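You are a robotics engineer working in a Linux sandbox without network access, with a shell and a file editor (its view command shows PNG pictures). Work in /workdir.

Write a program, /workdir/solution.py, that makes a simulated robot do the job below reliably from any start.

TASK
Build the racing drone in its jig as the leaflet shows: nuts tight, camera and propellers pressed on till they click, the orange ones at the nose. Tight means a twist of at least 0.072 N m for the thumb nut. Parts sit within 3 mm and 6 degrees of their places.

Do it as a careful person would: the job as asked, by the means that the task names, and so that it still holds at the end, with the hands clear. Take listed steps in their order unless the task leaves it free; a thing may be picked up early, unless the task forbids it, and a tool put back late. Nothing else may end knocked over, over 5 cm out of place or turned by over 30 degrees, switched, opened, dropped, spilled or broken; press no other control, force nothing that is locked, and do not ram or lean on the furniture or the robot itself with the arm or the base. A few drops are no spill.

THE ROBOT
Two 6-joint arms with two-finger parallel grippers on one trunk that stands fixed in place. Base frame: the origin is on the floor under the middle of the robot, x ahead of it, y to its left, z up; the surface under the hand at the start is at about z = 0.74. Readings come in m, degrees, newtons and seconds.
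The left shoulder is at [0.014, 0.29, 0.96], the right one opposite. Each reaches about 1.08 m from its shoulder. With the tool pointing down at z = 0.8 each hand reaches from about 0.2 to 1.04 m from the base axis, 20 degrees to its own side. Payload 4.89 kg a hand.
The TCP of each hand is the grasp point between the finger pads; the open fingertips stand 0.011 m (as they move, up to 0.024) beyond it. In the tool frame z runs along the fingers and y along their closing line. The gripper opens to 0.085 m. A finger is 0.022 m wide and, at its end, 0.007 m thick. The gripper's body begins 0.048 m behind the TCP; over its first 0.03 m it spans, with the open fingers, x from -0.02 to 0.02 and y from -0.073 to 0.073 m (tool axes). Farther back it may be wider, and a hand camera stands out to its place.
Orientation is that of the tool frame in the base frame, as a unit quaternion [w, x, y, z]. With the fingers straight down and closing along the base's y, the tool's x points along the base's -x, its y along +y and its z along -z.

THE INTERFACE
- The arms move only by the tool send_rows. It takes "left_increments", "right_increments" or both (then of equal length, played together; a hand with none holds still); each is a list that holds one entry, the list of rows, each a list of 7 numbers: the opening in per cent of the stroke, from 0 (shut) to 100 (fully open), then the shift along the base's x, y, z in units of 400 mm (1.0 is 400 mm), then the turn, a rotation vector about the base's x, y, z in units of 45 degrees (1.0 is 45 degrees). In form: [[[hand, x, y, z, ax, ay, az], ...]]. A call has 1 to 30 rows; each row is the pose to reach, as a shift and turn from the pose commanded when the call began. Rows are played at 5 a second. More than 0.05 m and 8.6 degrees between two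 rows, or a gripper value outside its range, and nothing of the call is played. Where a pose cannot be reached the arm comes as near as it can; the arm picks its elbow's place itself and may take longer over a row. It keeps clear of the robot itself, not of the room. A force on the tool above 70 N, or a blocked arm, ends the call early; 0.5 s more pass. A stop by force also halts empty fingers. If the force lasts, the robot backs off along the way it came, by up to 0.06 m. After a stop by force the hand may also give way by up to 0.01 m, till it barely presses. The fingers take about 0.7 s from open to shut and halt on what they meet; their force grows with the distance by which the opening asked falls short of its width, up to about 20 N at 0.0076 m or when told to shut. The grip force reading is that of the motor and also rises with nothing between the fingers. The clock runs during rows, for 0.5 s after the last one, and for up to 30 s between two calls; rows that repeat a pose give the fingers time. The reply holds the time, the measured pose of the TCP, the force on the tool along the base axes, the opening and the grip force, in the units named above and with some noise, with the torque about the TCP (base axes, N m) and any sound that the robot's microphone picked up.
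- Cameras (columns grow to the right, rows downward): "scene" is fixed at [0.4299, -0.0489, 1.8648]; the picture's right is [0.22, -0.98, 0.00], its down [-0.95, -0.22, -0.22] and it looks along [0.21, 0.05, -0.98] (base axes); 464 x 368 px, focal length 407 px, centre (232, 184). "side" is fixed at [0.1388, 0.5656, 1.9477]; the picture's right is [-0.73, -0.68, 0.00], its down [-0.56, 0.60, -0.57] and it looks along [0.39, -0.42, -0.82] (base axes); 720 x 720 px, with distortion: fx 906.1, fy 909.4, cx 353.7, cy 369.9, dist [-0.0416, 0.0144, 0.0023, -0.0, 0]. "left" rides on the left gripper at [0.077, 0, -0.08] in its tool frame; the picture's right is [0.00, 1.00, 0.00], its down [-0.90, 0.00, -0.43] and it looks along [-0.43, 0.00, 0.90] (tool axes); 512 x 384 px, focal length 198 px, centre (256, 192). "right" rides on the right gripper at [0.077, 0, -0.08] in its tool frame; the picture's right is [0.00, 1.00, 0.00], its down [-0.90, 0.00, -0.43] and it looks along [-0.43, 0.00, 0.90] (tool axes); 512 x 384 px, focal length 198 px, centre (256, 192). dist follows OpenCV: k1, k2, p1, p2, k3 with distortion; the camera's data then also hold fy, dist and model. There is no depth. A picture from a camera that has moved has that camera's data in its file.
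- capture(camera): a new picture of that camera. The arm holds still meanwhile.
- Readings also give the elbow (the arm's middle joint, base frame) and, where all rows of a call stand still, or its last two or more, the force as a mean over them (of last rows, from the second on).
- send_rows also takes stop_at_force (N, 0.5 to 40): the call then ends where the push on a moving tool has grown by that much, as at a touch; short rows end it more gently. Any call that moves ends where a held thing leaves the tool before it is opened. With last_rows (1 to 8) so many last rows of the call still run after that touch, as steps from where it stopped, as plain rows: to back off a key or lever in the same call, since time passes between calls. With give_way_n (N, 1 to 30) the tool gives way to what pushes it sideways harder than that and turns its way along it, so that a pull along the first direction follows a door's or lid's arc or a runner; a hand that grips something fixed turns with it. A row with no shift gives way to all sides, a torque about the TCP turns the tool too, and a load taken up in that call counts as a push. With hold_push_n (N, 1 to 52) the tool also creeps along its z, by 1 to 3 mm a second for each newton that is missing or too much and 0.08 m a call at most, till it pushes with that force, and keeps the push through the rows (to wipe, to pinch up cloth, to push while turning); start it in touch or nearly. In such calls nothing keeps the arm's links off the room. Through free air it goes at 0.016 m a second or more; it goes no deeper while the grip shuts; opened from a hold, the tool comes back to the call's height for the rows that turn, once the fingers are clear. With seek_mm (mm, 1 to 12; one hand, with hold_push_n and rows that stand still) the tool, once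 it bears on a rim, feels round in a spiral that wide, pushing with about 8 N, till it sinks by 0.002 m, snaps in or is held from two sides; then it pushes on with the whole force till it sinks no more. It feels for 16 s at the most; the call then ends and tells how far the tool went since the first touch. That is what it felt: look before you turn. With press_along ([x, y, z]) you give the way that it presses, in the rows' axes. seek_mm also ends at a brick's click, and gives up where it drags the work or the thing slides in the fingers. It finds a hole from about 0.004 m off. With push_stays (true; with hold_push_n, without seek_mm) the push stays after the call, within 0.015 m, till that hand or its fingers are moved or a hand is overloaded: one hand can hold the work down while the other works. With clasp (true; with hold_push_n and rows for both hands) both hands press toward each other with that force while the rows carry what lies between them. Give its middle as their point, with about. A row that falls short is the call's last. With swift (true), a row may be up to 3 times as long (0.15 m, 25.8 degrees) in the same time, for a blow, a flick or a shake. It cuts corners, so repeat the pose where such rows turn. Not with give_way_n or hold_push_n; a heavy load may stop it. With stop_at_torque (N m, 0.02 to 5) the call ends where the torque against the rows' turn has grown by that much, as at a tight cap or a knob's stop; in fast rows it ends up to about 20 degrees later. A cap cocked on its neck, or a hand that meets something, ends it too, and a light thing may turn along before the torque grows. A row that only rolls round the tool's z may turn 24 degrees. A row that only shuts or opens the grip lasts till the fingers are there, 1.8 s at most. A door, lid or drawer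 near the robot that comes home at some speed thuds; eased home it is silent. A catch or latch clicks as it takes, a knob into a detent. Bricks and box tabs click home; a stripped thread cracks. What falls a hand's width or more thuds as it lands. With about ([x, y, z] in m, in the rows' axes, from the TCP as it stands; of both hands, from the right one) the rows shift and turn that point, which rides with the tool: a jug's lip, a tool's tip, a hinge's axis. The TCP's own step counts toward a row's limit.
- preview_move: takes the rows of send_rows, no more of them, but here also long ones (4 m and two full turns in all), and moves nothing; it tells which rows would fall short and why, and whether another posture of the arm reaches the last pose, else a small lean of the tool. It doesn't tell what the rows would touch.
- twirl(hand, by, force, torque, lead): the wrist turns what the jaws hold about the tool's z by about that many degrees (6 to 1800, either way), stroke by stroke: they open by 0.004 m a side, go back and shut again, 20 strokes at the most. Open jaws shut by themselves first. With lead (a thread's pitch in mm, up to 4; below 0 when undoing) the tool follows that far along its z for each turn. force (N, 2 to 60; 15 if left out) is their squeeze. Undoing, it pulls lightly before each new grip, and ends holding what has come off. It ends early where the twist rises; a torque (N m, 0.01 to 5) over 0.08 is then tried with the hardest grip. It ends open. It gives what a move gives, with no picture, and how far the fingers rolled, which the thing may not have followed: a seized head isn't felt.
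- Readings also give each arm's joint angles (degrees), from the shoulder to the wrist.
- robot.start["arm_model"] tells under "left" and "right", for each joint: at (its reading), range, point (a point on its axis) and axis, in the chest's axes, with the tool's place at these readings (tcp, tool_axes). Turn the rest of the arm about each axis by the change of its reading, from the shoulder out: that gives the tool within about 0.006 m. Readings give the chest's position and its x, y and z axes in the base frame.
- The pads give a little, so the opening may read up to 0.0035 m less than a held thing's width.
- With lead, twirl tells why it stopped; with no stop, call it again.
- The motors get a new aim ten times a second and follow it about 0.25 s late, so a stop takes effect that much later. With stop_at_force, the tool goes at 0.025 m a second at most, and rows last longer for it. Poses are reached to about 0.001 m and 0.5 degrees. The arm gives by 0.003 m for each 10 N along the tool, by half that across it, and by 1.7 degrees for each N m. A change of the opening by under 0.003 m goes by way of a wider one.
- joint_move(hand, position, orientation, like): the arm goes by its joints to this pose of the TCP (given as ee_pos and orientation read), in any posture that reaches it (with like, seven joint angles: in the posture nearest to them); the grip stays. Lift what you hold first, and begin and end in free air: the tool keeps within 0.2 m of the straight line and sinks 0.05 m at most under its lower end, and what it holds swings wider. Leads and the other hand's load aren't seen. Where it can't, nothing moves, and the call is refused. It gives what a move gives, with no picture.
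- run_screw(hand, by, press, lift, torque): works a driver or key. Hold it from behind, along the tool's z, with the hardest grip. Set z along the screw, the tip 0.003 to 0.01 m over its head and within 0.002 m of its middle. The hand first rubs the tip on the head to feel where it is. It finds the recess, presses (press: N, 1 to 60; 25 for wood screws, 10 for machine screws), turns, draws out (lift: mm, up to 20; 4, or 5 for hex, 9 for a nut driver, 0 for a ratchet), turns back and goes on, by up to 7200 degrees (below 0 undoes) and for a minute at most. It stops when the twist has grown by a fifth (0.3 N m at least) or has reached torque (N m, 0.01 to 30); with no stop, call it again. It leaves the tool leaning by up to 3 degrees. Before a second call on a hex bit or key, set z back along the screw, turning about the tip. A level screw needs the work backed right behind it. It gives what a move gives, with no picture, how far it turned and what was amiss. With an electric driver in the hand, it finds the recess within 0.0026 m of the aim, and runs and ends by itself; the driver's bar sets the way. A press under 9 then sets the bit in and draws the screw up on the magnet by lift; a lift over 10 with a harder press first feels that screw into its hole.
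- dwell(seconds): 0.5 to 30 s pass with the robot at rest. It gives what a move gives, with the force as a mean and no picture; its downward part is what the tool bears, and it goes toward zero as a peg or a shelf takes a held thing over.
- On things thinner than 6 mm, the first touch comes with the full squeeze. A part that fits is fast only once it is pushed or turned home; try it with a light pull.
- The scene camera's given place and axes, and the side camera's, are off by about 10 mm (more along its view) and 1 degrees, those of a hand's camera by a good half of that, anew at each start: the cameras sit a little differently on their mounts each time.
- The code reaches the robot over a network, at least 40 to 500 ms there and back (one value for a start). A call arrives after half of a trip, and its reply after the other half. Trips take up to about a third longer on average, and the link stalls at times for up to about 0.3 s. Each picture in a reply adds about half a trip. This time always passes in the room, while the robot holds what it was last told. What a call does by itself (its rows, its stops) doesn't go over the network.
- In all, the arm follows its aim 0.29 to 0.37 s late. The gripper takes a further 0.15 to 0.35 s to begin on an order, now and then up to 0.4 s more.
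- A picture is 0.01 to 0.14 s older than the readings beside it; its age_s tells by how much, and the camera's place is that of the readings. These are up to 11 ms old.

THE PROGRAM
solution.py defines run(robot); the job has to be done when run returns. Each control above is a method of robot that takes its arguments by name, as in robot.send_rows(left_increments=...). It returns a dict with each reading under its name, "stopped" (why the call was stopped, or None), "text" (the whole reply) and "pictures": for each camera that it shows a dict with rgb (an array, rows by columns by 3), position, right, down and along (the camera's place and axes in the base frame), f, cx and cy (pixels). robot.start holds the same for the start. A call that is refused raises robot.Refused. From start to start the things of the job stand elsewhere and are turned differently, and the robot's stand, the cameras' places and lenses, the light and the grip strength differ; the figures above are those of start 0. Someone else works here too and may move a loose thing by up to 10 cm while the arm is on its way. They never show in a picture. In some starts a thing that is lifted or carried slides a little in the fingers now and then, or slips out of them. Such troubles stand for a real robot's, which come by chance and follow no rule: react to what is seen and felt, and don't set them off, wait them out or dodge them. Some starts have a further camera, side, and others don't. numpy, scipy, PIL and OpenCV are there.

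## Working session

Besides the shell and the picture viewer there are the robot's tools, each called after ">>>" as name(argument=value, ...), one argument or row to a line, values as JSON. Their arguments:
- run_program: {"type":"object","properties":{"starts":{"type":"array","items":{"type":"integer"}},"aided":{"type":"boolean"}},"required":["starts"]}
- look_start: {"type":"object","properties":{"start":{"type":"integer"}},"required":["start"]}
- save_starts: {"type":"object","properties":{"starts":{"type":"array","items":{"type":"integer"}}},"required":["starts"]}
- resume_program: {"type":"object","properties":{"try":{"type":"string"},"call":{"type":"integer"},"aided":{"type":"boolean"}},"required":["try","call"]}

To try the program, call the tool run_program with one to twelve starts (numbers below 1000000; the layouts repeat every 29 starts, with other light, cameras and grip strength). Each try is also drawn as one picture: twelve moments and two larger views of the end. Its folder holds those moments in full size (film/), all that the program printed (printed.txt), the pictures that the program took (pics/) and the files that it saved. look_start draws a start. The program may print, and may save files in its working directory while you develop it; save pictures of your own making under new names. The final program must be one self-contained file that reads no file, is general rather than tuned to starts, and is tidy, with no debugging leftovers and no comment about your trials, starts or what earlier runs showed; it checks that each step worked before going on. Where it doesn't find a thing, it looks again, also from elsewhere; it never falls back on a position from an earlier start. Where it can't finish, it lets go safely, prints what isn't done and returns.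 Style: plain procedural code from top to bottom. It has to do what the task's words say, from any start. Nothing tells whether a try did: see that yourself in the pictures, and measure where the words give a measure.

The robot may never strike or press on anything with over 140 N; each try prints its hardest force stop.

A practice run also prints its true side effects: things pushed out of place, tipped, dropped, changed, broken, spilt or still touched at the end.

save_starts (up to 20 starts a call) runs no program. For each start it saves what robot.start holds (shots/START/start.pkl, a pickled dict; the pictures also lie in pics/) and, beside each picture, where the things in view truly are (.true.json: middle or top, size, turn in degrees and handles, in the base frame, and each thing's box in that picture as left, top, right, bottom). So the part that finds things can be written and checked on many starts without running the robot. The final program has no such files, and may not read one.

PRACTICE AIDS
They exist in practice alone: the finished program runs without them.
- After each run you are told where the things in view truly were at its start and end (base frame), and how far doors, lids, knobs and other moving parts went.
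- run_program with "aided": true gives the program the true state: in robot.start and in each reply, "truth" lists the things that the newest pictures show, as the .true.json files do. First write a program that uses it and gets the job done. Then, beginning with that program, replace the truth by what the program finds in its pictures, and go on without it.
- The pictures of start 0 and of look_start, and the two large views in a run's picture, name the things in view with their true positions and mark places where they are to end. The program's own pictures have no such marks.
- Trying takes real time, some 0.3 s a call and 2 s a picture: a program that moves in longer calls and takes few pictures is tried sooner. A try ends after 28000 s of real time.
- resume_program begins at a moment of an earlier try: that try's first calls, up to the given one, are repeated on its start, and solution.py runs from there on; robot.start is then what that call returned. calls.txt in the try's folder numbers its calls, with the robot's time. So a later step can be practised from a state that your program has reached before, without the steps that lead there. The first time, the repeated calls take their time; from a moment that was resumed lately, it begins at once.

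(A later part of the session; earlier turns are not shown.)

```bash
cd /workdir; cat src/a_base.py src/b_shapes.py
```

```text
"""Builds the racing drone in its jig. Lengths are in mm and angles in degrees; poses are 4 x 4 matrices."""
from functools import lru_cache
from itertools import product

import cv2
import numpy as np
from scipy.ndimage import map_coordinates
from scipy.spatial.transform import Rotation

HANDS = ("left", "right")
SIDE = {"left": 1, "right": -1}
CORNERS = ((1, 1), (-1, 1), (-1, -1), (1, -1))
AROUND = np.array([(np.cos(angle), np.sin(angle)) for angle in np.arange(8) * np.pi / 4])
PROPELLERS = ("orange propeller", "teal propeller")
W = {}  # all that is known of the robot and the bench


# ---------------------------------------------------------------- poses

def pose(place=(0, 0, 0), turn=(0, 0, 0)):
    """The pose at a place, turned by a rotation vector."""
    result = np.eye(4)
    result[:3, :3] = cv2.Rodrigues(np.radians(turn, dtype=float))[0]
    result[:3, 3] = place
    return result


def flat(x, y, z, yaw=0.0):
    return pose((x, y, z), (0, 0, yaw))


def inverse(frame):
    return np.linalg.inv(frame)


def apply(frame, points):
    return np.asarray(points, float) @ frame[:3, :3].T + frame[:3, 3]


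def turn_of(frame):
    return Rotation.from_matrix(frame[:3, :3]).as_rotvec(degrees=True)


def yaw_of(frame):
    return np.degrees(np.arctan2(frame[1, 0] - frame[0, 1], frame[0, 0] + frame[1, 1]))


def raised(frame, height):
    return pose((0, 0, height)) @ frame


def turned(frame, pivot, turn):
    """A pose turned about a point, by a rotation vector in the base's axes."""
    return pose(pivot, turn) @ pose(-np.asarray(pivot)) @ frame


def length(vector):
    return np.sqrt(np.square(vector).sum(-1))


def cross(first, second):
    return np.array([first[k - 2] * second[k - 1] - first[k - 1] * second[k - 2] for k in range(3)])


def unit(vector):
    return vector / (length(vector)[..., None] + 1e-12)


def wrapped(angle):
    return (angle + 180) % 360 - 180


def apart(first, second):
    """The distance and the angle between two poses."""
    return length(first[:3, 3] - second[:3, 3]), length(turn_of(first @ inverse(second)))


DOWN = pose(turn=(0, 180, 0))
LENS = pose((77, 0, -80), (0, -25.45, 0)) @ flat(0, 0, 0, 90)
PINCH = pose((0, 0, 21))  # where the fingertips hold a part


def hand_pose(place, yaw=0.0, lean=(0, 0)):
    """The tool pointing down with its camera behind it as seen along yaw, then leant about the base's x and y."""
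    return pose(place, (lean[0], lean[1], 0)) @ flat(0, 0, 0, yaw) @ DOWN


def yaw_and_lean(tool):
    axis = cross((0, 0, -1), tool[:3, 2])
    lean = unit(axis) * np.degrees(np.arctan2(length(axis), -tool[2, 2]))
    return yaw_of(pose(turn=-lean) @ tool @ DOWN), lean[:2]


def reach_of_tips(gap):
    """How far the fingertips stand beyond the TCP at an opening."""
    return np.sqrt(57.5 ** 2 - (gap / 2 - 5.5) ** 2) - 33.0


# ---------------------------------------------------------------- the arms

UPPER_ARM, FOREARM, WRIST_OFFSET, WRIST_LINK, HAND_LENGTH = 425.0, 392.0, 134.0, 100.0, 242.0


def posture(hand, tool):
    """How the arm stands with its tool at a pose: spare reach, two joint angles and balls that enclose its links."""
    mirror = np.array([1, -SIDE[hand], 1])
    root = W["root"][hand] * mirror
    tip, ahead, fingers = tool[:3, 3] * mirror, -tool[:3, 0] * mirror, tool[:3, 2] * mirror
    wrist = tip - HAND_LENGTH * fingers
    out = wrist - root
    pan = np.arctan2(out[1], out[0]) - np.arcsin(min(1.0, WRIST_OFFSET / length(out[:2])))
    along, inward = np.array([np.cos(pan), np.sin(pan), 0]), np.array([-np.sin(pan), np.cos(pan), 0])
    link = unit(cross(fingers, inward))
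    knuckle = wrist - WRIST_LINK * link
    run, rise = (knuckle - root) @ along, knuckle[2] - root[2]
    span = np.hypot(run, rise)
    bend = np.arccos(np.clip((span ** 2 - UPPER_ARM ** 2 - FOREARM ** 2) / (2 * UPPER_ARM * FOREARM), -1, 1))
    lift = np.arctan2(run, rise) - np.arctan2(FOREARM * np.sin(bend), UPPER_ARM + FOREARM * np.cos(bend))
    elbow = root + UPPER_ARM * (np.sin(lift) * along + np.array([0, 0, np.cos(lift)]))
    roll = np.arctan2(cross(link, ahead) @ fingers, link @ ahead)
    balls = np.array([elbow - 5 * inward, knuckle - 147 * inward, knuckle - 10 * link, wrist - 20 * fingers,
                      wrist + 80 * fingers]) * mirror
    return {"spare": UPPER_ARM + FOREARM - span, "pan": np.degrees(pan), "roll": np.degrees(roll),
            "balls": balls, "radii": np.array([58, 45, 45, 45, 45])}


def reachable(hand, tool):
    """Whether the arm gets its tool to a pose, and keeps off the walls there."""
    stance = posture(hand, tool)
    sideways = stance["balls"][:, 1] * SIDE[hand] + stance["radii"]
    return stance["spare"] > 8 and abs(stance["roll"]) < 168 and sideways.max() < W["wall"][hand] - 15


def unwound_yaw(hand, tool):
    """The tool's yaw, counted so that the last joint gets from one such yaw to any other within its range."""
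    stance = posture(hand, tool)
    near = (stance["roll"] - stance["pan"]) * SIDE[hand]
    return near + wrapped(yaw_and_lean(tool)[0] - near)


def note(reply):
    """Takes in the readings of a reply. After a stop, both arms go on from where they are."""
    W["reply"] = reply
    W["heard"] += str(reply.get("heard", ""))
    for hand in HANDS:
        w, x, y, z = reply[hand + "_orientation"]
        turn = Rotation.from_quat([x, y, z, w]).as_rotvec(degrees=True)
        W["tool"][hand] = pose(1000 * np.array(reply[hand + "_ee_pos"]), turn)
        W["gap"][hand] = 1000 * reply[hand + "_finger_gap"]
        W["force"][hand] = np.array(reply[hand + "_wrist_force"])
    if reply.get("stopped"):
        W["aim"] = dict(W["tool"])
    return reply


def play(hand, path, gap=None, **options):
    """Moves the tool through the poses of a path, a row each, until something stops it."""
    if gap is not None:
        W["grip"][hand] = float(np.clip(gap / 0.85, 0, 100))
    for first in range(0, len(path), 22):
        part, start = path[first:first + 22], W["aim"][hand]
        rows = [[W["grip"][hand], *((goal[:3, 3] - start[:3, 3]) / 400).tolist(),
                 *(turn_of(goal @ inverse(start)) / 45).tolist()] for goal in part]
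        reply = note(W["robot"].send_rows(**{hand + "_increments": [rows]}, **options))
        W["aim"][hand] = part[-1]
        distance, angle = apart(part[-1], W["tool"][hand])
        settled = first + 22 >= len(path)
        if reply["stopped"] or "hold_push_n" in options or (settled and (distance > 8 or angle > 3)):
            W["aim"][hand] = W["tool"][hand]
            break
    return reply


def line(hand, start, goal, step=40.0):
    """The poses on the straight way from one pose to another."""
    yaws = unwound_yaw(hand, start), unwound_yaw(hand, goal)
    leans = yaw_and_lean(start)[1], yaw_and_lean(goal)[1]
    turning = np.hypot(yaws[1] - yaws[0], length(leans[1] - leans[0]))
    count = int(np.ceil(max(apart(start, goal)[0] / step, turning / 7.5, 1)))
    return [hand_pose(start[:3, 3] * (1 - t) + goal[:3, 3] * t, yaws[0] * (1 - t) + yaws[1] * t,
                      leans[0] * (1 - t) + leans[1] * t) for t in np.arange(1, count + 1) / count]


def glide(hand, *goals, gap=None, step=40.0, rest=2, **options):
    """Moves straight from goal to goal and rests at the last one for some rows."""
    path = [W["aim"][hand]]
    for goal in goals:
        path += line(hand, path[-1], goal, step)
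    return play(hand, path[1:] + [path[-1]] * rest, gap, **options)


def settle(hand, goal, tolerance):
    """Brings the tool closely to a pose. The arm ignores very small steps, so it backs off and comes again."""
    for attempt in range(5):
        distance, angle = apart(W["tool"][hand], goal)
        if distance < tolerance and angle < 0.45:
            break
        if attempt:
            miss = 0.7 * (W["tool"][hand][:3, 3] - goal[:3, 3])
            W["aim"][hand] = pose(miss) @ turned(goal, goal[:3, 3], 0.7 * turn_of(W["tool"][hand] @ inverse(goal)))
        play(hand, [raised(goal @ flat(0, 0, 0, 1.3), 3), goal, goal, goal])
    return apart(W["tool"][hand], goal)[0] < 2


def lower(hand, stages, force=3.0):
    """Goes straight down until it touches, in stages: each a height and the step by which it is approached."""
    path, top = [W["aim"][hand]], W["tool"][hand][2, 3]
    for height, step in stages:
        if height < top:
            path += line(hand, path[-1], raised(path[-1], height - top), step)
            top = height
    return bool(play(hand, path[1:] + path[-1:], stop_at_force=force)["stopped"])


def squeeze(hand, gap):
    """Opens or shuts the fingers and waits for them."""
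    return play(hand, [W["aim"][hand]] * 4, gap)


def park(hand):
    """Takes a hand up and back, out of the other one's way."""
    rest = hand_pose((420, 330 * SIDE[hand], W["table"] + 290))
    if apart(W["aim"][hand], rest)[0] > 20:
        glide(hand, raised(W["aim"][hand], max(0, W["table"] + 170 - W["aim"][hand][2, 3])), rest, gap=85, rest=0)


def begin(robot):
    W.clear()
    W.update(robot=robot, heard="", tool={}, gap={}, force={}, mount={hand: np.eye(4) for hand in HANDS},
             offsets={hand: [] for hand in HANDS}, tint={hand: TABLE_RGB for hand in HANDS}, sighted=set(),
             wall={hand: np.inf for hand in HANDS}, load={hand: None for hand in HANDS}, table=740.0,
             loose=[], built=[], dropped=False, faults=[])
    start = note(robot.start)
    W["aim"] = dict(W["tool"])
    W["grip"] = {hand: min(100.0, W["gap"][hand] / 0.85) for hand in HANDS}
    W["root"] = {hand: 1000 * (np.array(start["arm_model"][hand]["point"][0]) + start["chest position"])
                 for hand in HANDS}


# ---------------------------------------------------------------- shapes

OTHER, TABLE, UNSEEN, WHITE, GREY, DARK, RED, ORANGE, GOLD, GREEN, TEAL, BLUE, PURPLE, KNOWN = range(14)
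UP = np.array([0.0, 0.0, 1.0])


def prism(colour, outline, low, high, edges="all", frame=np.eye(4)):
    """A convex solid: an anticlockwise outline between two heights. Edges tells which of them show crisply."""
    foot = np.c_[outline, np.full(len(outline), float(low))]
    top, along = foot + (high - low) * UP, np.roll(foot, -1, 0) - foot
    out = unit(np.cross(along, UP))
    lines = [(top[i], along[i], out[i], UP) for i in range(len(top)) if edges != "none"]
    if edges == "all":
        lines += [(foot[i], along[i], out[i], -UP) for i in range(len(top))]
        lines += [(foot[i], top[i] - foot[i], out[i], out[i - 1]) for i in range(len(top))]
    marks = []
    for start, run, first, second in lines:
        count = int(np.clip(length(run) / 2.5, 1, 24))
        marks += [(start + (0.1 + 0.8 * (k + 0.5) / count) * run, unit(run), first, second) for k in range(count)]
    normals = np.vstack([UP, -UP, out])
    solid = {"colour": colour, "corners": np.vstack([foot, top]), "marks": np.reshape(marks, (-1, 4, 3)),
             "faces": np.c_[normals, np.r_[-high, low, -(out * foot).sum(1)]]}
    return moved(solid, frame)


def moved(solid, frame):
    marks = solid["marks"] @ frame[:3, :3].T
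    marks[:, 0] += frame[:3, 3]
    return {"colour": solid["colour"], "corners": apply(frame, solid["corners"]), "marks": marks,
            "faces": solid["faces"] @ inverse(frame)}


def box(colour, xs, ys, zs, edges="all", frame=np.eye(4)):
    return prism(colour, [(xs[0], ys[0]), (xs[1], ys[0]), (xs[1], ys[1]), (xs[0], ys[1])], *zs, edges, frame)


def drum(colour, centre, radius, zs, edges="all", frame=np.eye(4)):
    angles = np.arange(16) * np.pi / 8
    return prism(colour, centre + 1.013 * radius * np.c_[np.cos(angles), np.sin(angles)], *zs, edges, frame)


def shape_of(*solids):
    """Solids gathered into arrays. A mark is a point of an edge, the edge's direction and its faces' normals."""
    most = max(len(solid["faces"]) for solid in solids)
    return {"solids": solids, "colours": np.array([solid["colour"] for solid in solids]),
            "corners": np.vstack([solid["corners"] for solid in solids]),
            "faces": np.array([np.resize(solid["faces"], (most, 4)) for solid in solids]),
            "marks": np.vstack([solid["marks"] for solid in solids]),
            "mark_colours": np.concatenate([[solid["colour"]] * len(solid["marks"]) for solid in solids])}


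def cast(shape, eye, rays):
    """How far rays go until they meet a shape, and the colour that they meet."""
    faces = shape["faces"].astype(np.float32)
    slopes = faces[..., :3] @ rays.T.astype(np.float32) + 1e-9
    crossings = -(faces @ np.append(eye, 1).astype(np.float32))[..., None] / slopes
    entry = np.where(slopes < 0, crossings, 0).max(1)
    entry[entry >= np.where(slopes > 0, crossings, np.inf).min(1)] = np.inf
    return entry.min(0), np.where(np.isinf(entry.min(0)), OTHER, shape["colours"][entry.argmin(0)])


def skin_of(shape):
    """Points all over a shape's solids, closer together on the small ones."""
    points = []
    for solid in shape["solids"]:
        foot, top = np.split(solid["corners"], 2)
        step = np.clip(np.ptp(solid["corners"], axis=0).min() / 4, 3.5, 12)
        ends = np.hstack([foot, top])
        rim = np.vstack([np.linspace(first, second, int(length((second - first)[:3]) / step) + 1, endpoint=False)
                         for first, second in zip(ends, np.roll(ends, -1, 0))])
        points += list(np.linspace(rim[:, :3], rim[:, 3:], int(length(top[0] - foot[0]) / step) + 2))
        rings = int(-(solid["faces"][2:] @ np.append(foot.mean(0), 1)).max() / step)
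        points += [ring.reshape(-1, 3) for ring in np.linspace(ends.mean(0), rim, rings + 1, endpoint=False)]
    return np.vstack(points)


def hand_shape(gap):
    """The wrist, the gripper's camera and body and the fingers at an opening, in the tool's frame."""
    tip, pad = reach_of_tips(gap), gap / 2
    solids = [drum(DARK, (0, 0), 46, (-290, -150), "none"), box(DARK, (30, 95), (-23, 23), (-125, -80), "none"),
              drum(DARK, (0, 0), 40, (-150, -78), "none"), box(DARK, (-20, 20), (-32, 32), (-78, -49), "none")]
    for side in (0, 180):
        across = flat(0, 0, 0, side) @ pose(turn=np.full(3, 120 / np.sqrt(3)))
        solids += [box(DARK, (pad, pad + 7), (tip - 38, tip), (-11, 11), "none", across),
                   prism(DARK, [(pad + 6, tip - 48), (pad + 17, tip - 48), (pad + 14, tip - 9), (pad + 6, tip - 6)],
                         -8, 8, "none", across),
                   prism(DARK, [(8, -72), (20, -78), (pad + 13, tip - 46), (pad + 7, tip - 39), (pad + 2, tip - 44)],
                         -18, 18, "none", across),
                   prism(DARK, [(20, -84), (68, -84), (pad + 33, tip - 48), (pad + 25, tip - 44), (pad + 8, tip - 44)],
                         -13, 13, "none", across)]
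    return shape_of(*solids)


def mirrored(side):
    """The outline whose one half is given, about the x axis."""
    return [(x, -y) for x, y in side] + [(x, y) for x, y in side[::-1] if y]


def propeller_shape(colour):
    blade = mirrored([(8, 4.7), (20, 7.8), (34, 8.45), (50, 6.65), (63.4, 2.1)])
    return shape_of(drum(colour, (0, 0), 7.2, (0, 16.6)),
                    *(prism(colour, blade, -0.5, 0.5, frame=flat(0, 0, 4.9, yaw) @ pose(turn=(21, 0, 0)))
                      for yaw in (0, 180)))


EAR = mirrored([(20, 8), (48, 8), (52, 6.9), (55, 4), (56.1, 0)])
SHAPES = {
    "jig": shape_of(box(WHITE, (-107.65, 107.65), (-107.65, 107.65), (0, 6.7), "top"),
                    box(WHITE, (-65, 65), (-48, 48), (0, 21), "none"),
                    *(drum(WHITE, (88.4 * x, 88.4 * y), 11, (0, 24.5), "none") for x, y in CORNERS),
                    box(DARK, (-42, 42), (-42, 42), (21, 24.5), "none"),
                    box(DARK, (-64, 58), (-16, 16), (21, 24.5), "none"),
                    box(ORANGE, (-63.4, -38.2), (-12.6, 12.6), (24.5, 31.7), "top"),
                    box(DARK, (-60.4, -41.2), (-9.6, 9.6), (24.5, 31.8), "none"),
                    *(drum(GREY, (15.25 * x, 15.25 * y), 1.5, (24.5, 54.5), "none") for x, y in CORNERS),
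                    *(drum(GREY, (34 * x, 34 * y), 2, (24.5, 72.5), "none") for x, y in CORNERS)),
    "arm": shape_of(box(DARK, (13.8, 115), (-7.9, 7.9), (0, 5)), box(GOLD, (56.8, 60.4), (-3.4, 3.4), (5, 8.2)),
                    drum(DARK, (125, 0), 15.3, (0, 8)), drum(DARK, (125, 0), 13, (8, 21), "none"),
                    drum(GREY, (125, 0), 12.7, (21, 24.9), "top"), drum(GREY, (125, 0), 2.5, (24.9, 34), "none")),
    "speed controller": shape_of(box(DARK, (-21, 21), (-21, 21), (0, 3), "none"),
                                 box(GOLD, (21, 40.6), (-7.7, 7.7), (1.4, 7.9)),
                                 box(BLUE, (-19.9, 20.6), (-11.6, 11.6), (3, 7.2)),
                                 box(BLUE, (-11, 11), (-20.6, 20.6), (3, 6.6)),
                                 *(drum(DARK, (15.25 * x, 15.25 * y), 3.3, (3, 9), "none") for x, y in CORNERS)),
    "flight controller": shape_of(box(GREEN, (-19, 19), (-19, 19), (0, 3), "none"),
                                  box(DARK, (-17, 17), (-11, 11), (-0.05, 0)),
                                  box(DARK, (-14, 7), (-7.5, 7.5), (3, 8.8), "none"),
                                  prism(WHITE, [(-13.7, 0), (-3.8, -6.9), (-3.8, 6.9)], 8.8, 9),
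                                  box(WHITE, (-3.8, 6.3), (-2.6, 2.6), (8.8, 9)),
                                  box(WHITE, (12.9, 18.3), (-8.1, 8.1), (8.3, 8.5)),
                                  box(WHITE, (-7, 7), (13.3, 18.7), (8.3, 8.5)),
                                  box(GREY, (-7, 7), (-18.7, -13.3), (8.3, 8.5), "none"),
                                  *(drum(DARK, (15.25 * x, 15.25 * y), 3.3, (3, 9), "none") for x, y in CORNERS)),
    "camera": shape_of(box(RED, (-9.1, 9.1), (-9.1, 9.1), (0, 23.8)),
                       drum(DARK, (0, 0), 6.4, (9.1, 17.8), frame=pose((0, 0, 15.9), (0, -90, 0)))),
    "standoff": shape_of(drum(PURPLE, (0, 0), 5.75, (0.2, 29.6))),
    "top plate": shape_of(box(DARK, (-48, 48), (-19.1, 19.1), (0, 3)),
                          box(GREY, (-20, 20), (-17.8, 17.8), (3, 9.1), "top"),
                          *(prism(DARK, EAR, 0, 3, frame=flat(0, 0, 0, yaw)) for yaw in (45, 135, 225, 315))),
    "nut": shape_of(drum(GOLD, (0, 0), 7.35, (0.7, 9.4))),
    "orange propeller": propeller_shape(ORANGE),
    "teal propeller": propeller_shape(TEAL),
}
WINDINGS = shape_of(drum(ORANGE, (0, 0), 11.1, (-0.3, -0.2)))  # of the motor under a propeller
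NUTS = shape_of(*(drum(GOLD, (34 * x, 34 * y), 7.35, (64.6, 73.3)) for x, y in CORNERS))  # on the frame
SKINS = {kind: skin_of(shape) for kind, shape in SHAPES.items()}
```

```bash
cd /workdir; cat src/c_sight.py src/d_jig.py src/z_log.py src/x12.py
```

```text
# ---------------------------------------------------------------- pictures

TABLE_RGB = np.array([112.0, 134.0, 154.0])
HUES = {RED: (-20, 12, 0.55, 35), ORANGE: (12, 35, 0.62, 70), GOLD: (35, 64, 0.55, 35), GREEN: (90, 168, 0.35, 25),
        TEAL: (168, 192, 0.6, 60), BLUE: (198, 230, 0.68, 55), PURPLE: (236, 300, 0.38, 30)}
GLARES = {GOLD: (35, 64, 0.22, 250), TEAL: (168, 195, 0.25, 140)}
CHANNELS = {WHITE: (0.8, 0, 0), GREY: (0.8, 0, 0), DARK: (1.2, 0, -1.7), RED: (1, -1, 0), ORANGE: (0.7, 0, -0.7),
            GOLD: (0.35, 0.35, -1), GREEN: (-0.4, 1, -1.2), TEAL: (-0.9, 1.2, -0.4), BLUE: (-1.2, 0, 0.8),
            PURPLE: (0.6, -1.6, 0.6)}


def hue_saturation_value(rgb):
    hue, saturation, value = cv2.split(cv2.cvtColor(rgb.astype(np.float32), cv2.COLOR_RGB2HSV))
    return (hue + 40) % 360 - 40, saturation, value


def colours_of(rgb):
    """Sorts the pixels of a balanced picture by colour."""
    hue, saturation, value = hue_saturation_value(rgb)
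    colours = np.full(hue.shape, OTHER, np.uint8)
    colours[saturation < 0.22] = GREY
    colours[(saturation < 0.22) & (value > 165)] = WHITE
    colours[(value < 55) | ((saturation < 0.3) & (value < 80))] = DARK
    colours[(hue > 188) & (hue < 228) & (saturation > 0.13 + 0.2 * np.clip(1.5 - value / 80, 0, 1))
            & (saturation < 0.6) & (value > 55)] = TABLE
    for colour, (first, last, least_saturation, least_value) in [*HUES.items(), *GLARES.items()]:
        colours[(hue >= first) & (hue < last) & (saturation > least_saturation) & (value > least_value)] = colour
    return colours


def picture_of(hand, shot):
    """A hand camera's shot with its colours balanced on the table's, and the fingers masked."""
    turn = Rotation.from_matrix(np.array([shot["right"], shot["down"], shot["along"]]).T).as_rotvec(degrees=True)
    given, read = pose(1000 * np.array(shot["position"]), turn), W["tool"][hand] @ LENS
    W["offsets"][hand].append(np.r_[given[:3, 3] - read[:3, 3], turn_of(given @ inverse(read))])
    hue, saturation, value = hue_saturation_value(shot["rgb"])
    table = shot["rgb"][(hue > 180) & (hue < 235) & (saturation > 0.08) & (saturation < 0.55) & (value > 70)]
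    if len(table) > 8000:
        W["tint"][hand] = np.percentile(table, 60, axis=0)
    rgb = (shot["rgb"] * TABLE_RGB / W["tint"][hand]).astype(np.float32)
    picture = {"hand": hand, "given": given, "rgb": rgb, "colours": colours_of(rgb), "f": shot["f"],
               "centre": np.array([shot["cx"], shot["cy"]]) - 0.5}
    fingers = hand_shape(W["gap"][hand])["solids"][3:]
    picture["colours"][covered(picture, fingers, tool_at(picture), 1 if hand in W["sighted"] else 16)] = UNSEEN
    return picture


def look(hand):
    return picture_of(hand, W["robot"].capture(camera=hand)["pictures"][hand])


def tool_at(picture):
    """Where the tool stood for a picture. The camera's data are finer than the readings but have a steady offset."""
    if picture.get("offsets") != len(W["offsets"][picture["hand"]]):
        offset = np.mean(W["offsets"][picture["hand"]], axis=0)
        lens = pose(turn=-offset[3:]) @ picture["given"]
        lens[:3, 3] = picture["given"][:3, 3] - offset[:3]
        picture.update(tool=lens @ inverse(LENS), offsets=len(W["offsets"][picture["hand"]]))
    return picture["tool"]


def lens_at(picture):
    return tool_at(picture) @ LENS @ W["mount"][picture["hand"]]


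def view_of(target, yaw, distance, pitch=0.0):
    """The tool pose whose camera has a target at a distance, in the free part of its picture."""
    tool = flat(0, 0, 0, yaw) @ pose(turn=(0, -pitch, 0)) @ DOWN
    return pose(target - apply(tool, LENS[:3, 3] + distance * np.array([-0.2, 0, 0.98]))) @ tool


def pixels_of(picture, points, lens=None):
    seen = apply(inverse(lens_at(picture) if lens is None else lens), points)
    return seen[..., :2] / np.maximum(seen[..., 2:], 5) * picture["f"] + picture["centre"]


def rays_of(picture, pixels):
    rays = np.insert((np.asarray(pixels) - picture["centre"]) / picture["f"], 2, 1, axis=-1)
    return unit(rays) @ lens_at(picture)[:3, :3].T


def point_at(picture, pixel, height):
    """The point at a height that shows at a pixel."""
    eye, ray = lens_at(picture)[:3, 3], rays_of(picture, pixel)
    return eye + ray * (height - eye[2]) / min(ray[2], -0.05)


def colours_at(picture, pixels):
    rows, columns = picture["colours"].shape
    column, row = np.moveaxis(np.rint(pixels).astype(int), -1, 0)
    inside = (column >= 0) & (column < columns) & (row >= 0) & (row < rows)
    return np.where(inside, picture["colours"][row.clip(0, rows - 1), column.clip(0, columns - 1)], UNSEEN)


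def covered(picture, solids, frame, margin):
    """The pixels that solids at a pose cover, with a margin."""
    mask = np.zeros(picture["colours"].shape, np.uint8)
    for solid in solids:
        corners = pixels_of(picture, apply(frame, solid["corners"])).clip(-5000, 5000)
        cv2.fillConvexPoly(mask, cv2.convexHull(np.rint(corners).astype(np.int32)), 1)
    return cv2.dilate(mask, np.ones((2 * margin + 1, 2 * margin + 1))) > 0


# ---------------------------------------------------------------- finding a shape in pictures

def votes_for(colour):
    """How each colour seen speaks for a place that should have a colour."""
    votes = np.full(13, -0.3, np.float32)
    votes[[TABLE, UNSEEN, OTHER]] = 0 if colour == GREY else -1, 0, 0.2
    akin = {DARK: [GREY], GREY: [WHITE, DARK, ORANGE], WHITE: [GREY], GREEN: [DARK, GREY, OTHER, BLUE],
            BLUE: [DARK], GOLD: [ORANGE], PURPLE: [DARK], RED: [DARK]}
    votes[akin.get(colour, [])] = 0.8 if colour == GREEN else 0.5
    votes[colour] = 1
    return votes


def likeness(picture, shape, frame, spread=0.0):
    """How well a picture shows a shape at a pose, slid sideways by up to spread. Gives the score and that pose."""
    corners = apply(frame, shape["corners"])
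    outline, eye, middle = pixels_of(picture, corners), lens_at(picture)[:3, 3], corners.mean(0)
    step = max(np.ptp(outline, axis=0).max() / 32, 0.8)
    slack = int(np.ceil(spread * picture["f"] / length(middle - eye) / step))
    axes = [np.arange(-4 - slack, np.ptp(side) // step + 5 + slack) * step + side.min() for side in outline.T]
    grid = np.stack(np.meshgrid(*axes), axis=-1)
    inner = grid[slack:grid.shape[0] - slack, slack:grid.shape[1] - slack]
    rays = rays_of(picture, inner.reshape(-1, 2)) @ frame[:3, :3]
    wanted = cast(shape, apply(inverse(frame), eye), rays)[1].reshape(inner.shape[:2])
    seen, body = colours_at(picture, grid), (wanted != OTHER).astype(np.uint8)
    rim = cv2.dilate(body, np.ones((9, 9))) > cv2.dilate(body, np.ones((5, 5)))
    present = [colour for colour in np.unique(wanted) if colour != OTHER]
    if not present:
        return -1.0, frame
    main = max(present, key=lambda colour: (wanted == colour).sum())
    pairs = [(votes_for(colour)[seen], wanted == colour) for colour in present]
    pairs.append((votes_for(main).clip(0)[seen], rim * -(body.sum() / rim.sum())))
    scores = sum(cv2.matchTemplate(image.astype(np.float32), mask.astype(np.float32), cv2.TM_CCORR)
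                 for image, mask in pairs)
    row, column = np.unravel_index(scores.argmax(), scores.shape)
    shifted = pixels_of(picture, middle) + step * (np.array([column, row]) - slack)
    return scores.max() / body.sum(), pose(point_at(picture, shifted, middle[2]) - middle) @ frame


def edges_of(picture, shape, frame, lens, span):
    """Seeks a shape's outline within span pixels. Gives its points, where they were found and the way across."""
    eye = apply(inverse(frame), lens[:3, 3])
    facing = np.einsum("nij,nj->ni", shape["marks"][:, 2:], eye - shape["marks"][:, 0]) > 0
    outline = facing[:, 0] != facing[:, 1]
    (points, along, first, second), colours = shape["marks"][outline].swapaxes(0, 1), shape["mark_colours"][outline]
    outside = points + 0.3 * unit(first + second)
    depth, behind = cast(shape, eye, unit(outside - eye))
    pixels, ahead, beside = (pixels_of(picture, apply(frame, at), lens) for at in (points, points + along, outside))
    along = unit(ahead - pixels)
    across = along[:, ::-1] * (1, -1)
    across *= np.sign(((beside - pixels) * across).sum(1))[:, None]
    steps = np.arange(-span - 1, span + 1.01, 0.5)
    probes = (pixels[:, None, None] + steps[:, None, None] * across[:, None, None]
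              + np.array([-1, 0, 1])[:, None] * along[:, None, None])
    rgb = np.stack([map_coordinates(picture["rgb"][..., k], [probes[..., 1], probes[..., 0]], order=1).mean(2)
                    for k in range(3)], axis=-1)
    profile = np.einsum("nsk,nk->ns", rgb, np.reshape([CHANNELS[colour] for colour in colours], (-1, 3)))
    fall = profile[:, :-2] - profile[:, 2:]
    fall, steps = (fall[:, :-2] + 2 * fall[:, 1:-1] + fall[:, 2:]) / 4, steps[2:-2]
    peak = (fall * np.exp(-0.5 * (steps / span) ** 2)).argmax(1)
    before, top, after = (fall[np.arange(len(peak)), np.clip(peak + k, 0, len(steps) - 1)] for k in (-1, 0, 1))
    offset = steps[peak] + np.clip(0.25 * (before - after) / np.minimum(before - 2 * top + after, -1e-6), -0.5, 0.5)
    found = pixels + offset[:, None] * across
    visible = (depth > length(points - eye) - 0.3) & (behind != colours)
    visible &= (colours_at(picture, found + across) != UNSEEN) & (colours_at(picture, pixels) != UNSEEN)
    good = visible & (top > 6) & (peak > 0) & (peak < len(steps) - 1)
    return points[good], found[good], across[good], visible.sum()


def fit(pictures, shape, frame, freedom, axes=None, spans=(4, 2.5, 2, 2)):
    """Lays a shape's outline on the edges in pictures. Freedom tells how far it may shift along and turn about the
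    axes and, with six more numbers, how far the camera may on its mount. Gives the pose, the change of the mount
    and the share of the outline that was met."""
    axes = pose(apply(frame, shape["corners"]).mean(0)) if axes is None else axes
    freedom = np.pad(np.array(freedom, float), (0, 12 - len(freedom)))
    free, change = np.eye(12)[freedom > 0] * freedom, np.zeros(12)
    lenses = [lens_at(picture) for picture in pictures]

    def poses(change):
        return axes @ pose(change[:3], change[3:6]) @ inverse(axes) @ frame, pose(change[6:9], change[9:])

    def misses(change):
        placed, mount = poses(change)
        return np.concatenate([((pixels_of(picture, apply(placed, points), lens @ mount) - found) * across).sum(1)
                               for picture, lens, (points, found, across, _) in zip(pictures, lenses, edges)])

    for span in spans:
        placed, mount = poses(change)
        edges = [edges_of(picture, shape, placed, lens @ mount, span) for picture, lens in zip(pictures, lenses)]
        miss = misses(change)
        slopes = np.array([(misses(change + 1e-4 * way) - miss) / 1e-4 for way in free]).T
        so_far, step = change[freedom > 0] / freedom[freedom > 0], np.zeros(len(free))
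        for scale in (3, 2, 1, 1, 1, 1):
            weights = 2 / (1 + ((miss + slopes @ step) / (scale * max(0.3, span / 8))) ** 2)
            step = -np.linalg.solve((slopes.T * weights) @ slopes + np.eye(len(free)),
                                    slopes.T @ (weights * miss) + so_far)
        change = change + step @ free
    met = (np.abs(miss + slopes @ step) < 0.8).sum() / max(sum(edge[3] for edge in edges), 8)
    return (*poses(change), met)


# ---------------------------------------------------------------- the jig and the cameras' mounts

def blobs_of(picture, mask, least, most):
    """The places on the table of a mask's patches whose area lies between two bounds, the largest first."""
    _, _, stats, centres = cv2.connectedComponentsWithStats(mask.astype(np.uint8))
    eye, found = lens_at(picture)[:3, 3], []
    for size, centre in zip(stats[1:, cv2.CC_STAT_AREA], centres[1:]):
        place = point_at(picture, centre, W["table"] + 8)
        area = size * ((place - eye) @ lens_at(picture)[:3, 2] / picture["f"]) ** 2
        if size >= 4 and least < area < most and length(place - eye) < 650:
            found.append((area, place))
    return [place for _, place in sorted(found, key=lambda blob: -blob[0])]


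def best_of(results):
    return max(results, key=lambda result: result[0], default=(-1.0, None))


def match(picture, shape, rests, near, spread, step=15):
    """The pose near a place in which a shape best matches a picture, and its score."""
    middle = (shape["corners"].min(0) + shape["corners"].max(0)) / 2
    frames = [flat(0, 0, W["table"], yaw) @ rest for rest, turn in rests for yaw in range(0, turn, step)]
    rough = [likeness(picture, shape, pose((near - apply(frame, middle)) * (1, 1, 0)) @ frame, spread)
             for frame in frames]
    rough.sort(key=lambda result: -result[0])
    return best_of(likeness(picture, shape, turned(frame, apply(frame, middle), (0, 0, yaw)), 8)
                   for _, frame in rough[:3] for yaw in (0, -step / 3, step / 3))


def spot_jig(picture):
    """The jig's rough pose and its score: white plate, black base and orange socket."""
    dark = cv2.morphologyEx((picture["colours"] == DARK).astype(np.uint8), cv2.MORPH_CLOSE, np.ones((5, 5)))
    results = []
    for place in blobs_of(picture, dark, 2500, 20000):
        score, frame = match(picture, SHAPES["jig"], [(np.eye(4), 360)], place, 35)
        frame, _, met = fit([picture], SHAPES["jig"], frame, (20, 20, 10, 0, 0, 8), spans=(8, 6, 4, 3, 2))
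        socket = covered(picture, SHAPES["jig"]["solids"][8:9], frame, 1)
        if (picture["colours"][socket] == ORANGE).sum() > 0.08 * socket.sum():
            results.append((score * met, frame))
    return best_of(results)


def find_jig():
    """Seeks the jig in the first pictures, then from other places, and parks both hands."""
    first = W["robot"].start["pictures"]
    score, W["jig"] = best_of(spot_jig(picture_of(hand, first[hand])) for hand in HANDS if hand in first)
    for hand in HANDS:
        park(hand)
    for x, y in ((600, 100), (750, 0), (600, 300), (450, 0)):
        for hand in HANDS:
            if score < 0.3:
                glide(hand, hand_pose((x, y * SIDE[hand], 1050)))
                score, W["jig"] = spot_jig(look(hand))
                park(hand)
    return score >= 0.3


def fit_mount(hand, pictures):
    """Fits the jig and a camera's mount to views of the jig. Tells whether they agree."""
    score, frame = best_of(spot_jig(picture) for picture in pictures[:1])
    frame = frame if score > 0.3 else W["jig"]
    for spans, height in (((16, 12, 8, 6, 4, 3), 10), ((3, 2, 2, 2), 0)):
        frame, mount, met = fit(pictures, SHAPES["jig"], frame, (10, 10, height, 0, 0, 3, 8, 8, 10, 1, 1, 1),
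                                spans=spans)
        W["mount"][hand] = W["mount"][hand] @ mount
        if not W["sighted"] and abs(frame[2, 3] - W["table"]) > 2.5:
            W["table"] = frame[2, 3]
        frame[2, 3] = W["table"]
    if met > 0.8:
        W["jig"] = frame
        W["sighted"].add(hand)
    return met > 0.8


def sight_in(hand):
    """Finds how a hand's camera sits on its mount, from views of the jig all round. Gives the pictures."""
    for farther in (0, 40):
        pictures, W["mount"][hand] = [], np.eye(4)
        for yaw, distance, pitch in ((0, 260, 8), (110, 190, 0), (60, 210, 22), (0, 190, 28), (-40, 170, 8),
                                     (-70, 230, 18), (-140, 190, 0)):
            tool = view_of(apply(W["jig"], (0, 0, 15)), yaw * SIDE[hand], distance + farther, pitch)
            if reachable(hand, tool):
                glide(hand, tool)
                pictures.append(look(hand))
        if len(pictures) > 3 and fit_mount(hand, pictures):
            return pictures
    return []


def survey(hand):
    """Pictures of a hand's half of the bench."""
    pictures = []
    for x, y, yaw, pitch in ((170, 320, -110, 14), (90, 190, 0, 12), (-40, 310, 0, 0), (-220, 220, 0, 0)):
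        glide(hand, hand_pose(apply(W["jig"], (x, y * SIDE[hand], 250)), yaw * SIDE[hand], (0, -pitch)))
        pictures.append(look(hand))
    return pictures


# ---- development only
import pickle as _pk, time as _tm, traceback as _tb, sys as _sys, os as _os
np.set_printoptions(suppress=True, linewidth=170, precision=2)
class _Log:
    n = 0
    def clear(s): s.n = 0
    def append(s, e):
        name, kw, r = e; s.n += name not in ("tag", "start")
        if isinstance(r, dict) and r.get("pictures"):
            r = dict(r, pictures={k: dict(p, rgb=cv2.imencode(".png", p["rgb"])[1].tobytes()) for k, p in r["pictures"].items()})
        with open("log.pk2", "wb" if name == "start" else "ab") as f: _pk.dump((name, kw, r), f)
LOG = _Log()
RESUME = None
class _Spy:
    def __init__(s, robot):
        s._r = robot; s.start = robot.start; s.Refused = robot.Refused; LOG.append(("start", {}, robot.start))
    def __getattr__(s, name):
        def call(**kw):
            try:
                t0 = _tm.time(); r = getattr(s._r, name)(**kw); r["real"] = _tm.time() - t0
            except s.Refused as e:
                LOG.append((name, kw, {"refused": str(e)})); raise
            LOG.append((name, kw, r)); return r
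        return call
def tag(t): LOG.append(("tag", {}, t))
def xyz(f): return np.r_[f[:3, 3], yaw_of(f)]
def _n(): return LOG.n + W.get("n0", 0)
def extra(r): return [l for l in r["text"].split("\n") if not l.startswith(("left_", "right_", "chest", "clock", "stops so")) and "joints allow" not in l]
def say(hand, t=""):
    r = W["reply"]; e = W["tool"][hand][:3, 3] - W["aim"][hand][:3, 3]
    print(f"  #{_n()} t={r['clock']} r={r.get('real', 0):.0f} {t}: err", e, "F", W["force"][hand], "T", r[hand + "_torque"], "gap", round(W["gap"][hand], 1), *[x.replace("the force on the tool changed by as much as was asked; the commanded pose now lies on the row's line, as far along as the tool got", "FORCE") for x in extra(r)])
def checkpoint():
    print("CHECKPOINT", _n(), "built", len(W["built"]), "cpu", round(_tm.process_time()))
    keep = {k: v for k, v in W.items() if k not in ("robot", "reply", "heights", "owners", "costs", "drawn")}
    if "bench" in keep: keep["bench"] = keep["bench"][::4, ::4].copy()
    _pk.dump(keep, open(f"ck{_n()}.pkl", "wb"))
def resumed():
    if not RESUME: return False
    W.update(_pk.load(open(RESUME, "rb"))); W["bench"] = np.kron(W["bench"], np.ones((4, 4))).astype(np.float32)
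    W["n0"] = int(RESUME.split("ck")[-1][:-4]); note(W["robot"].start)
    return True
_run = run
def run(robot):
    t = _tm.time(); out = _sys.stdout; _sys.stdout = open("out.txt", "w", buffering=1)
    try:
        _run(_Spy(robot))
    except Exception:
        _tb.print_exc(file=_sys.stdout); _tb.print_exc(limit=-2, file=out)
    finally:
        _sys.stdout.close(); _sys.stdout = out
        import resource; print("MB", resource.getrusage(0).ru_maxrss // 1024, "real", round(_tm.time() - t), "cpu", round(_tm.process_time()), "".join(open("out.txt").readlines()[-1:])[:300])
def skip(kind, seats): return False


import random as _rnd
DROP = [None]
_play = play
def play(hand, path, gap=None, **options):
    if DROP[0] is None or not W["load"][hand] or options:
        return _play(hand, path, gap, **options)
    over = [n for n, goal in enumerate(path[:-1]) if np.abs(apply(inverse(W["jig"]), goal[:3, 3])[:2]).max() < 135 and n > 1]
    if not over:
        return _play(hand, path, gap, **options)
    k, DROP[0] = _rnd.choice(over[:max(2, len(over) - 2)]), None
    if k > 15:
        _play(hand, path[:k - 10], gap); path, k = path[k - 10:], 10
    part, start = path[:k + 3], W["aim"][hand]
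    wide = (W["load"][hand]["width"] + 5) / 0.85
    rows = [[W["grip"][hand] if n < k - 1 else wide, *((goal[:3, 3] - start[:3, 3]) / 400).tolist(), *(turn_of(goal @ inverse(start)) / 45).tolist()] for n, goal in enumerate(part)]
    reply = note(W["robot"].send_rows(**{hand + "_increments": [rows]}))
    W["aim"][hand] = W["tool"][hand]; W["grip"][hand] = wide
    W["fell"] = part[k][:3, 3]
    return reply


def build():
    _rnd.seed(int(W["jig"][0, 3] * 1000))
    stage = _rnd.choice(STAGES)
    print("STAGE", stage)
    for kind, seats in steps()[:stage]:
        if not install(kind, seats):
            return
    done = []
    for kind, seats in steps()[stage:]:
        if stage < 4 and kind not in ("arm", "speed controller", "flight controller", "camera") or stage < 11 and kind in ("nut",) + PROPELLERS:
            continue
        draw_relief()
        parts = [p for p in of_kind(W["loose"], kind) if is_upright(p) and length(middle_of(p)[:2] - W["jig"][:2, 3]) > 130]
        move = best_move(parts, seats)
        if not move or move["in the way"] or not pick_up(move, 0):
            continue
        hand = move["hand"]
        DROP[0] = True
        travel(hand, raised(move["goal"] @ move["hold"], max(SEATING[kind][0] + 9, W["table"] + 88 - move["goal"][2, 3])))
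        if DROP[0] is not None:
            DROP[0] = None; set_aside(hand); continue
        W["load"][hand] = None
        glide(hand, raised(W["aim"][hand], 30))
        checkpoint()
        for yaw in (0, 120, -120):
            tag("fell " + kind)
            view(np.append(W["fell"][:2], W["table"] + 20), 220, range(yaw - 45, yaw + 46, 15), (15, 30))
        print("FELL", kind, W["fell"] - W["jig"][:3, 3], _n())
STAGES = (1, 2, 4, 4, 7, 11, 11, 12)
```

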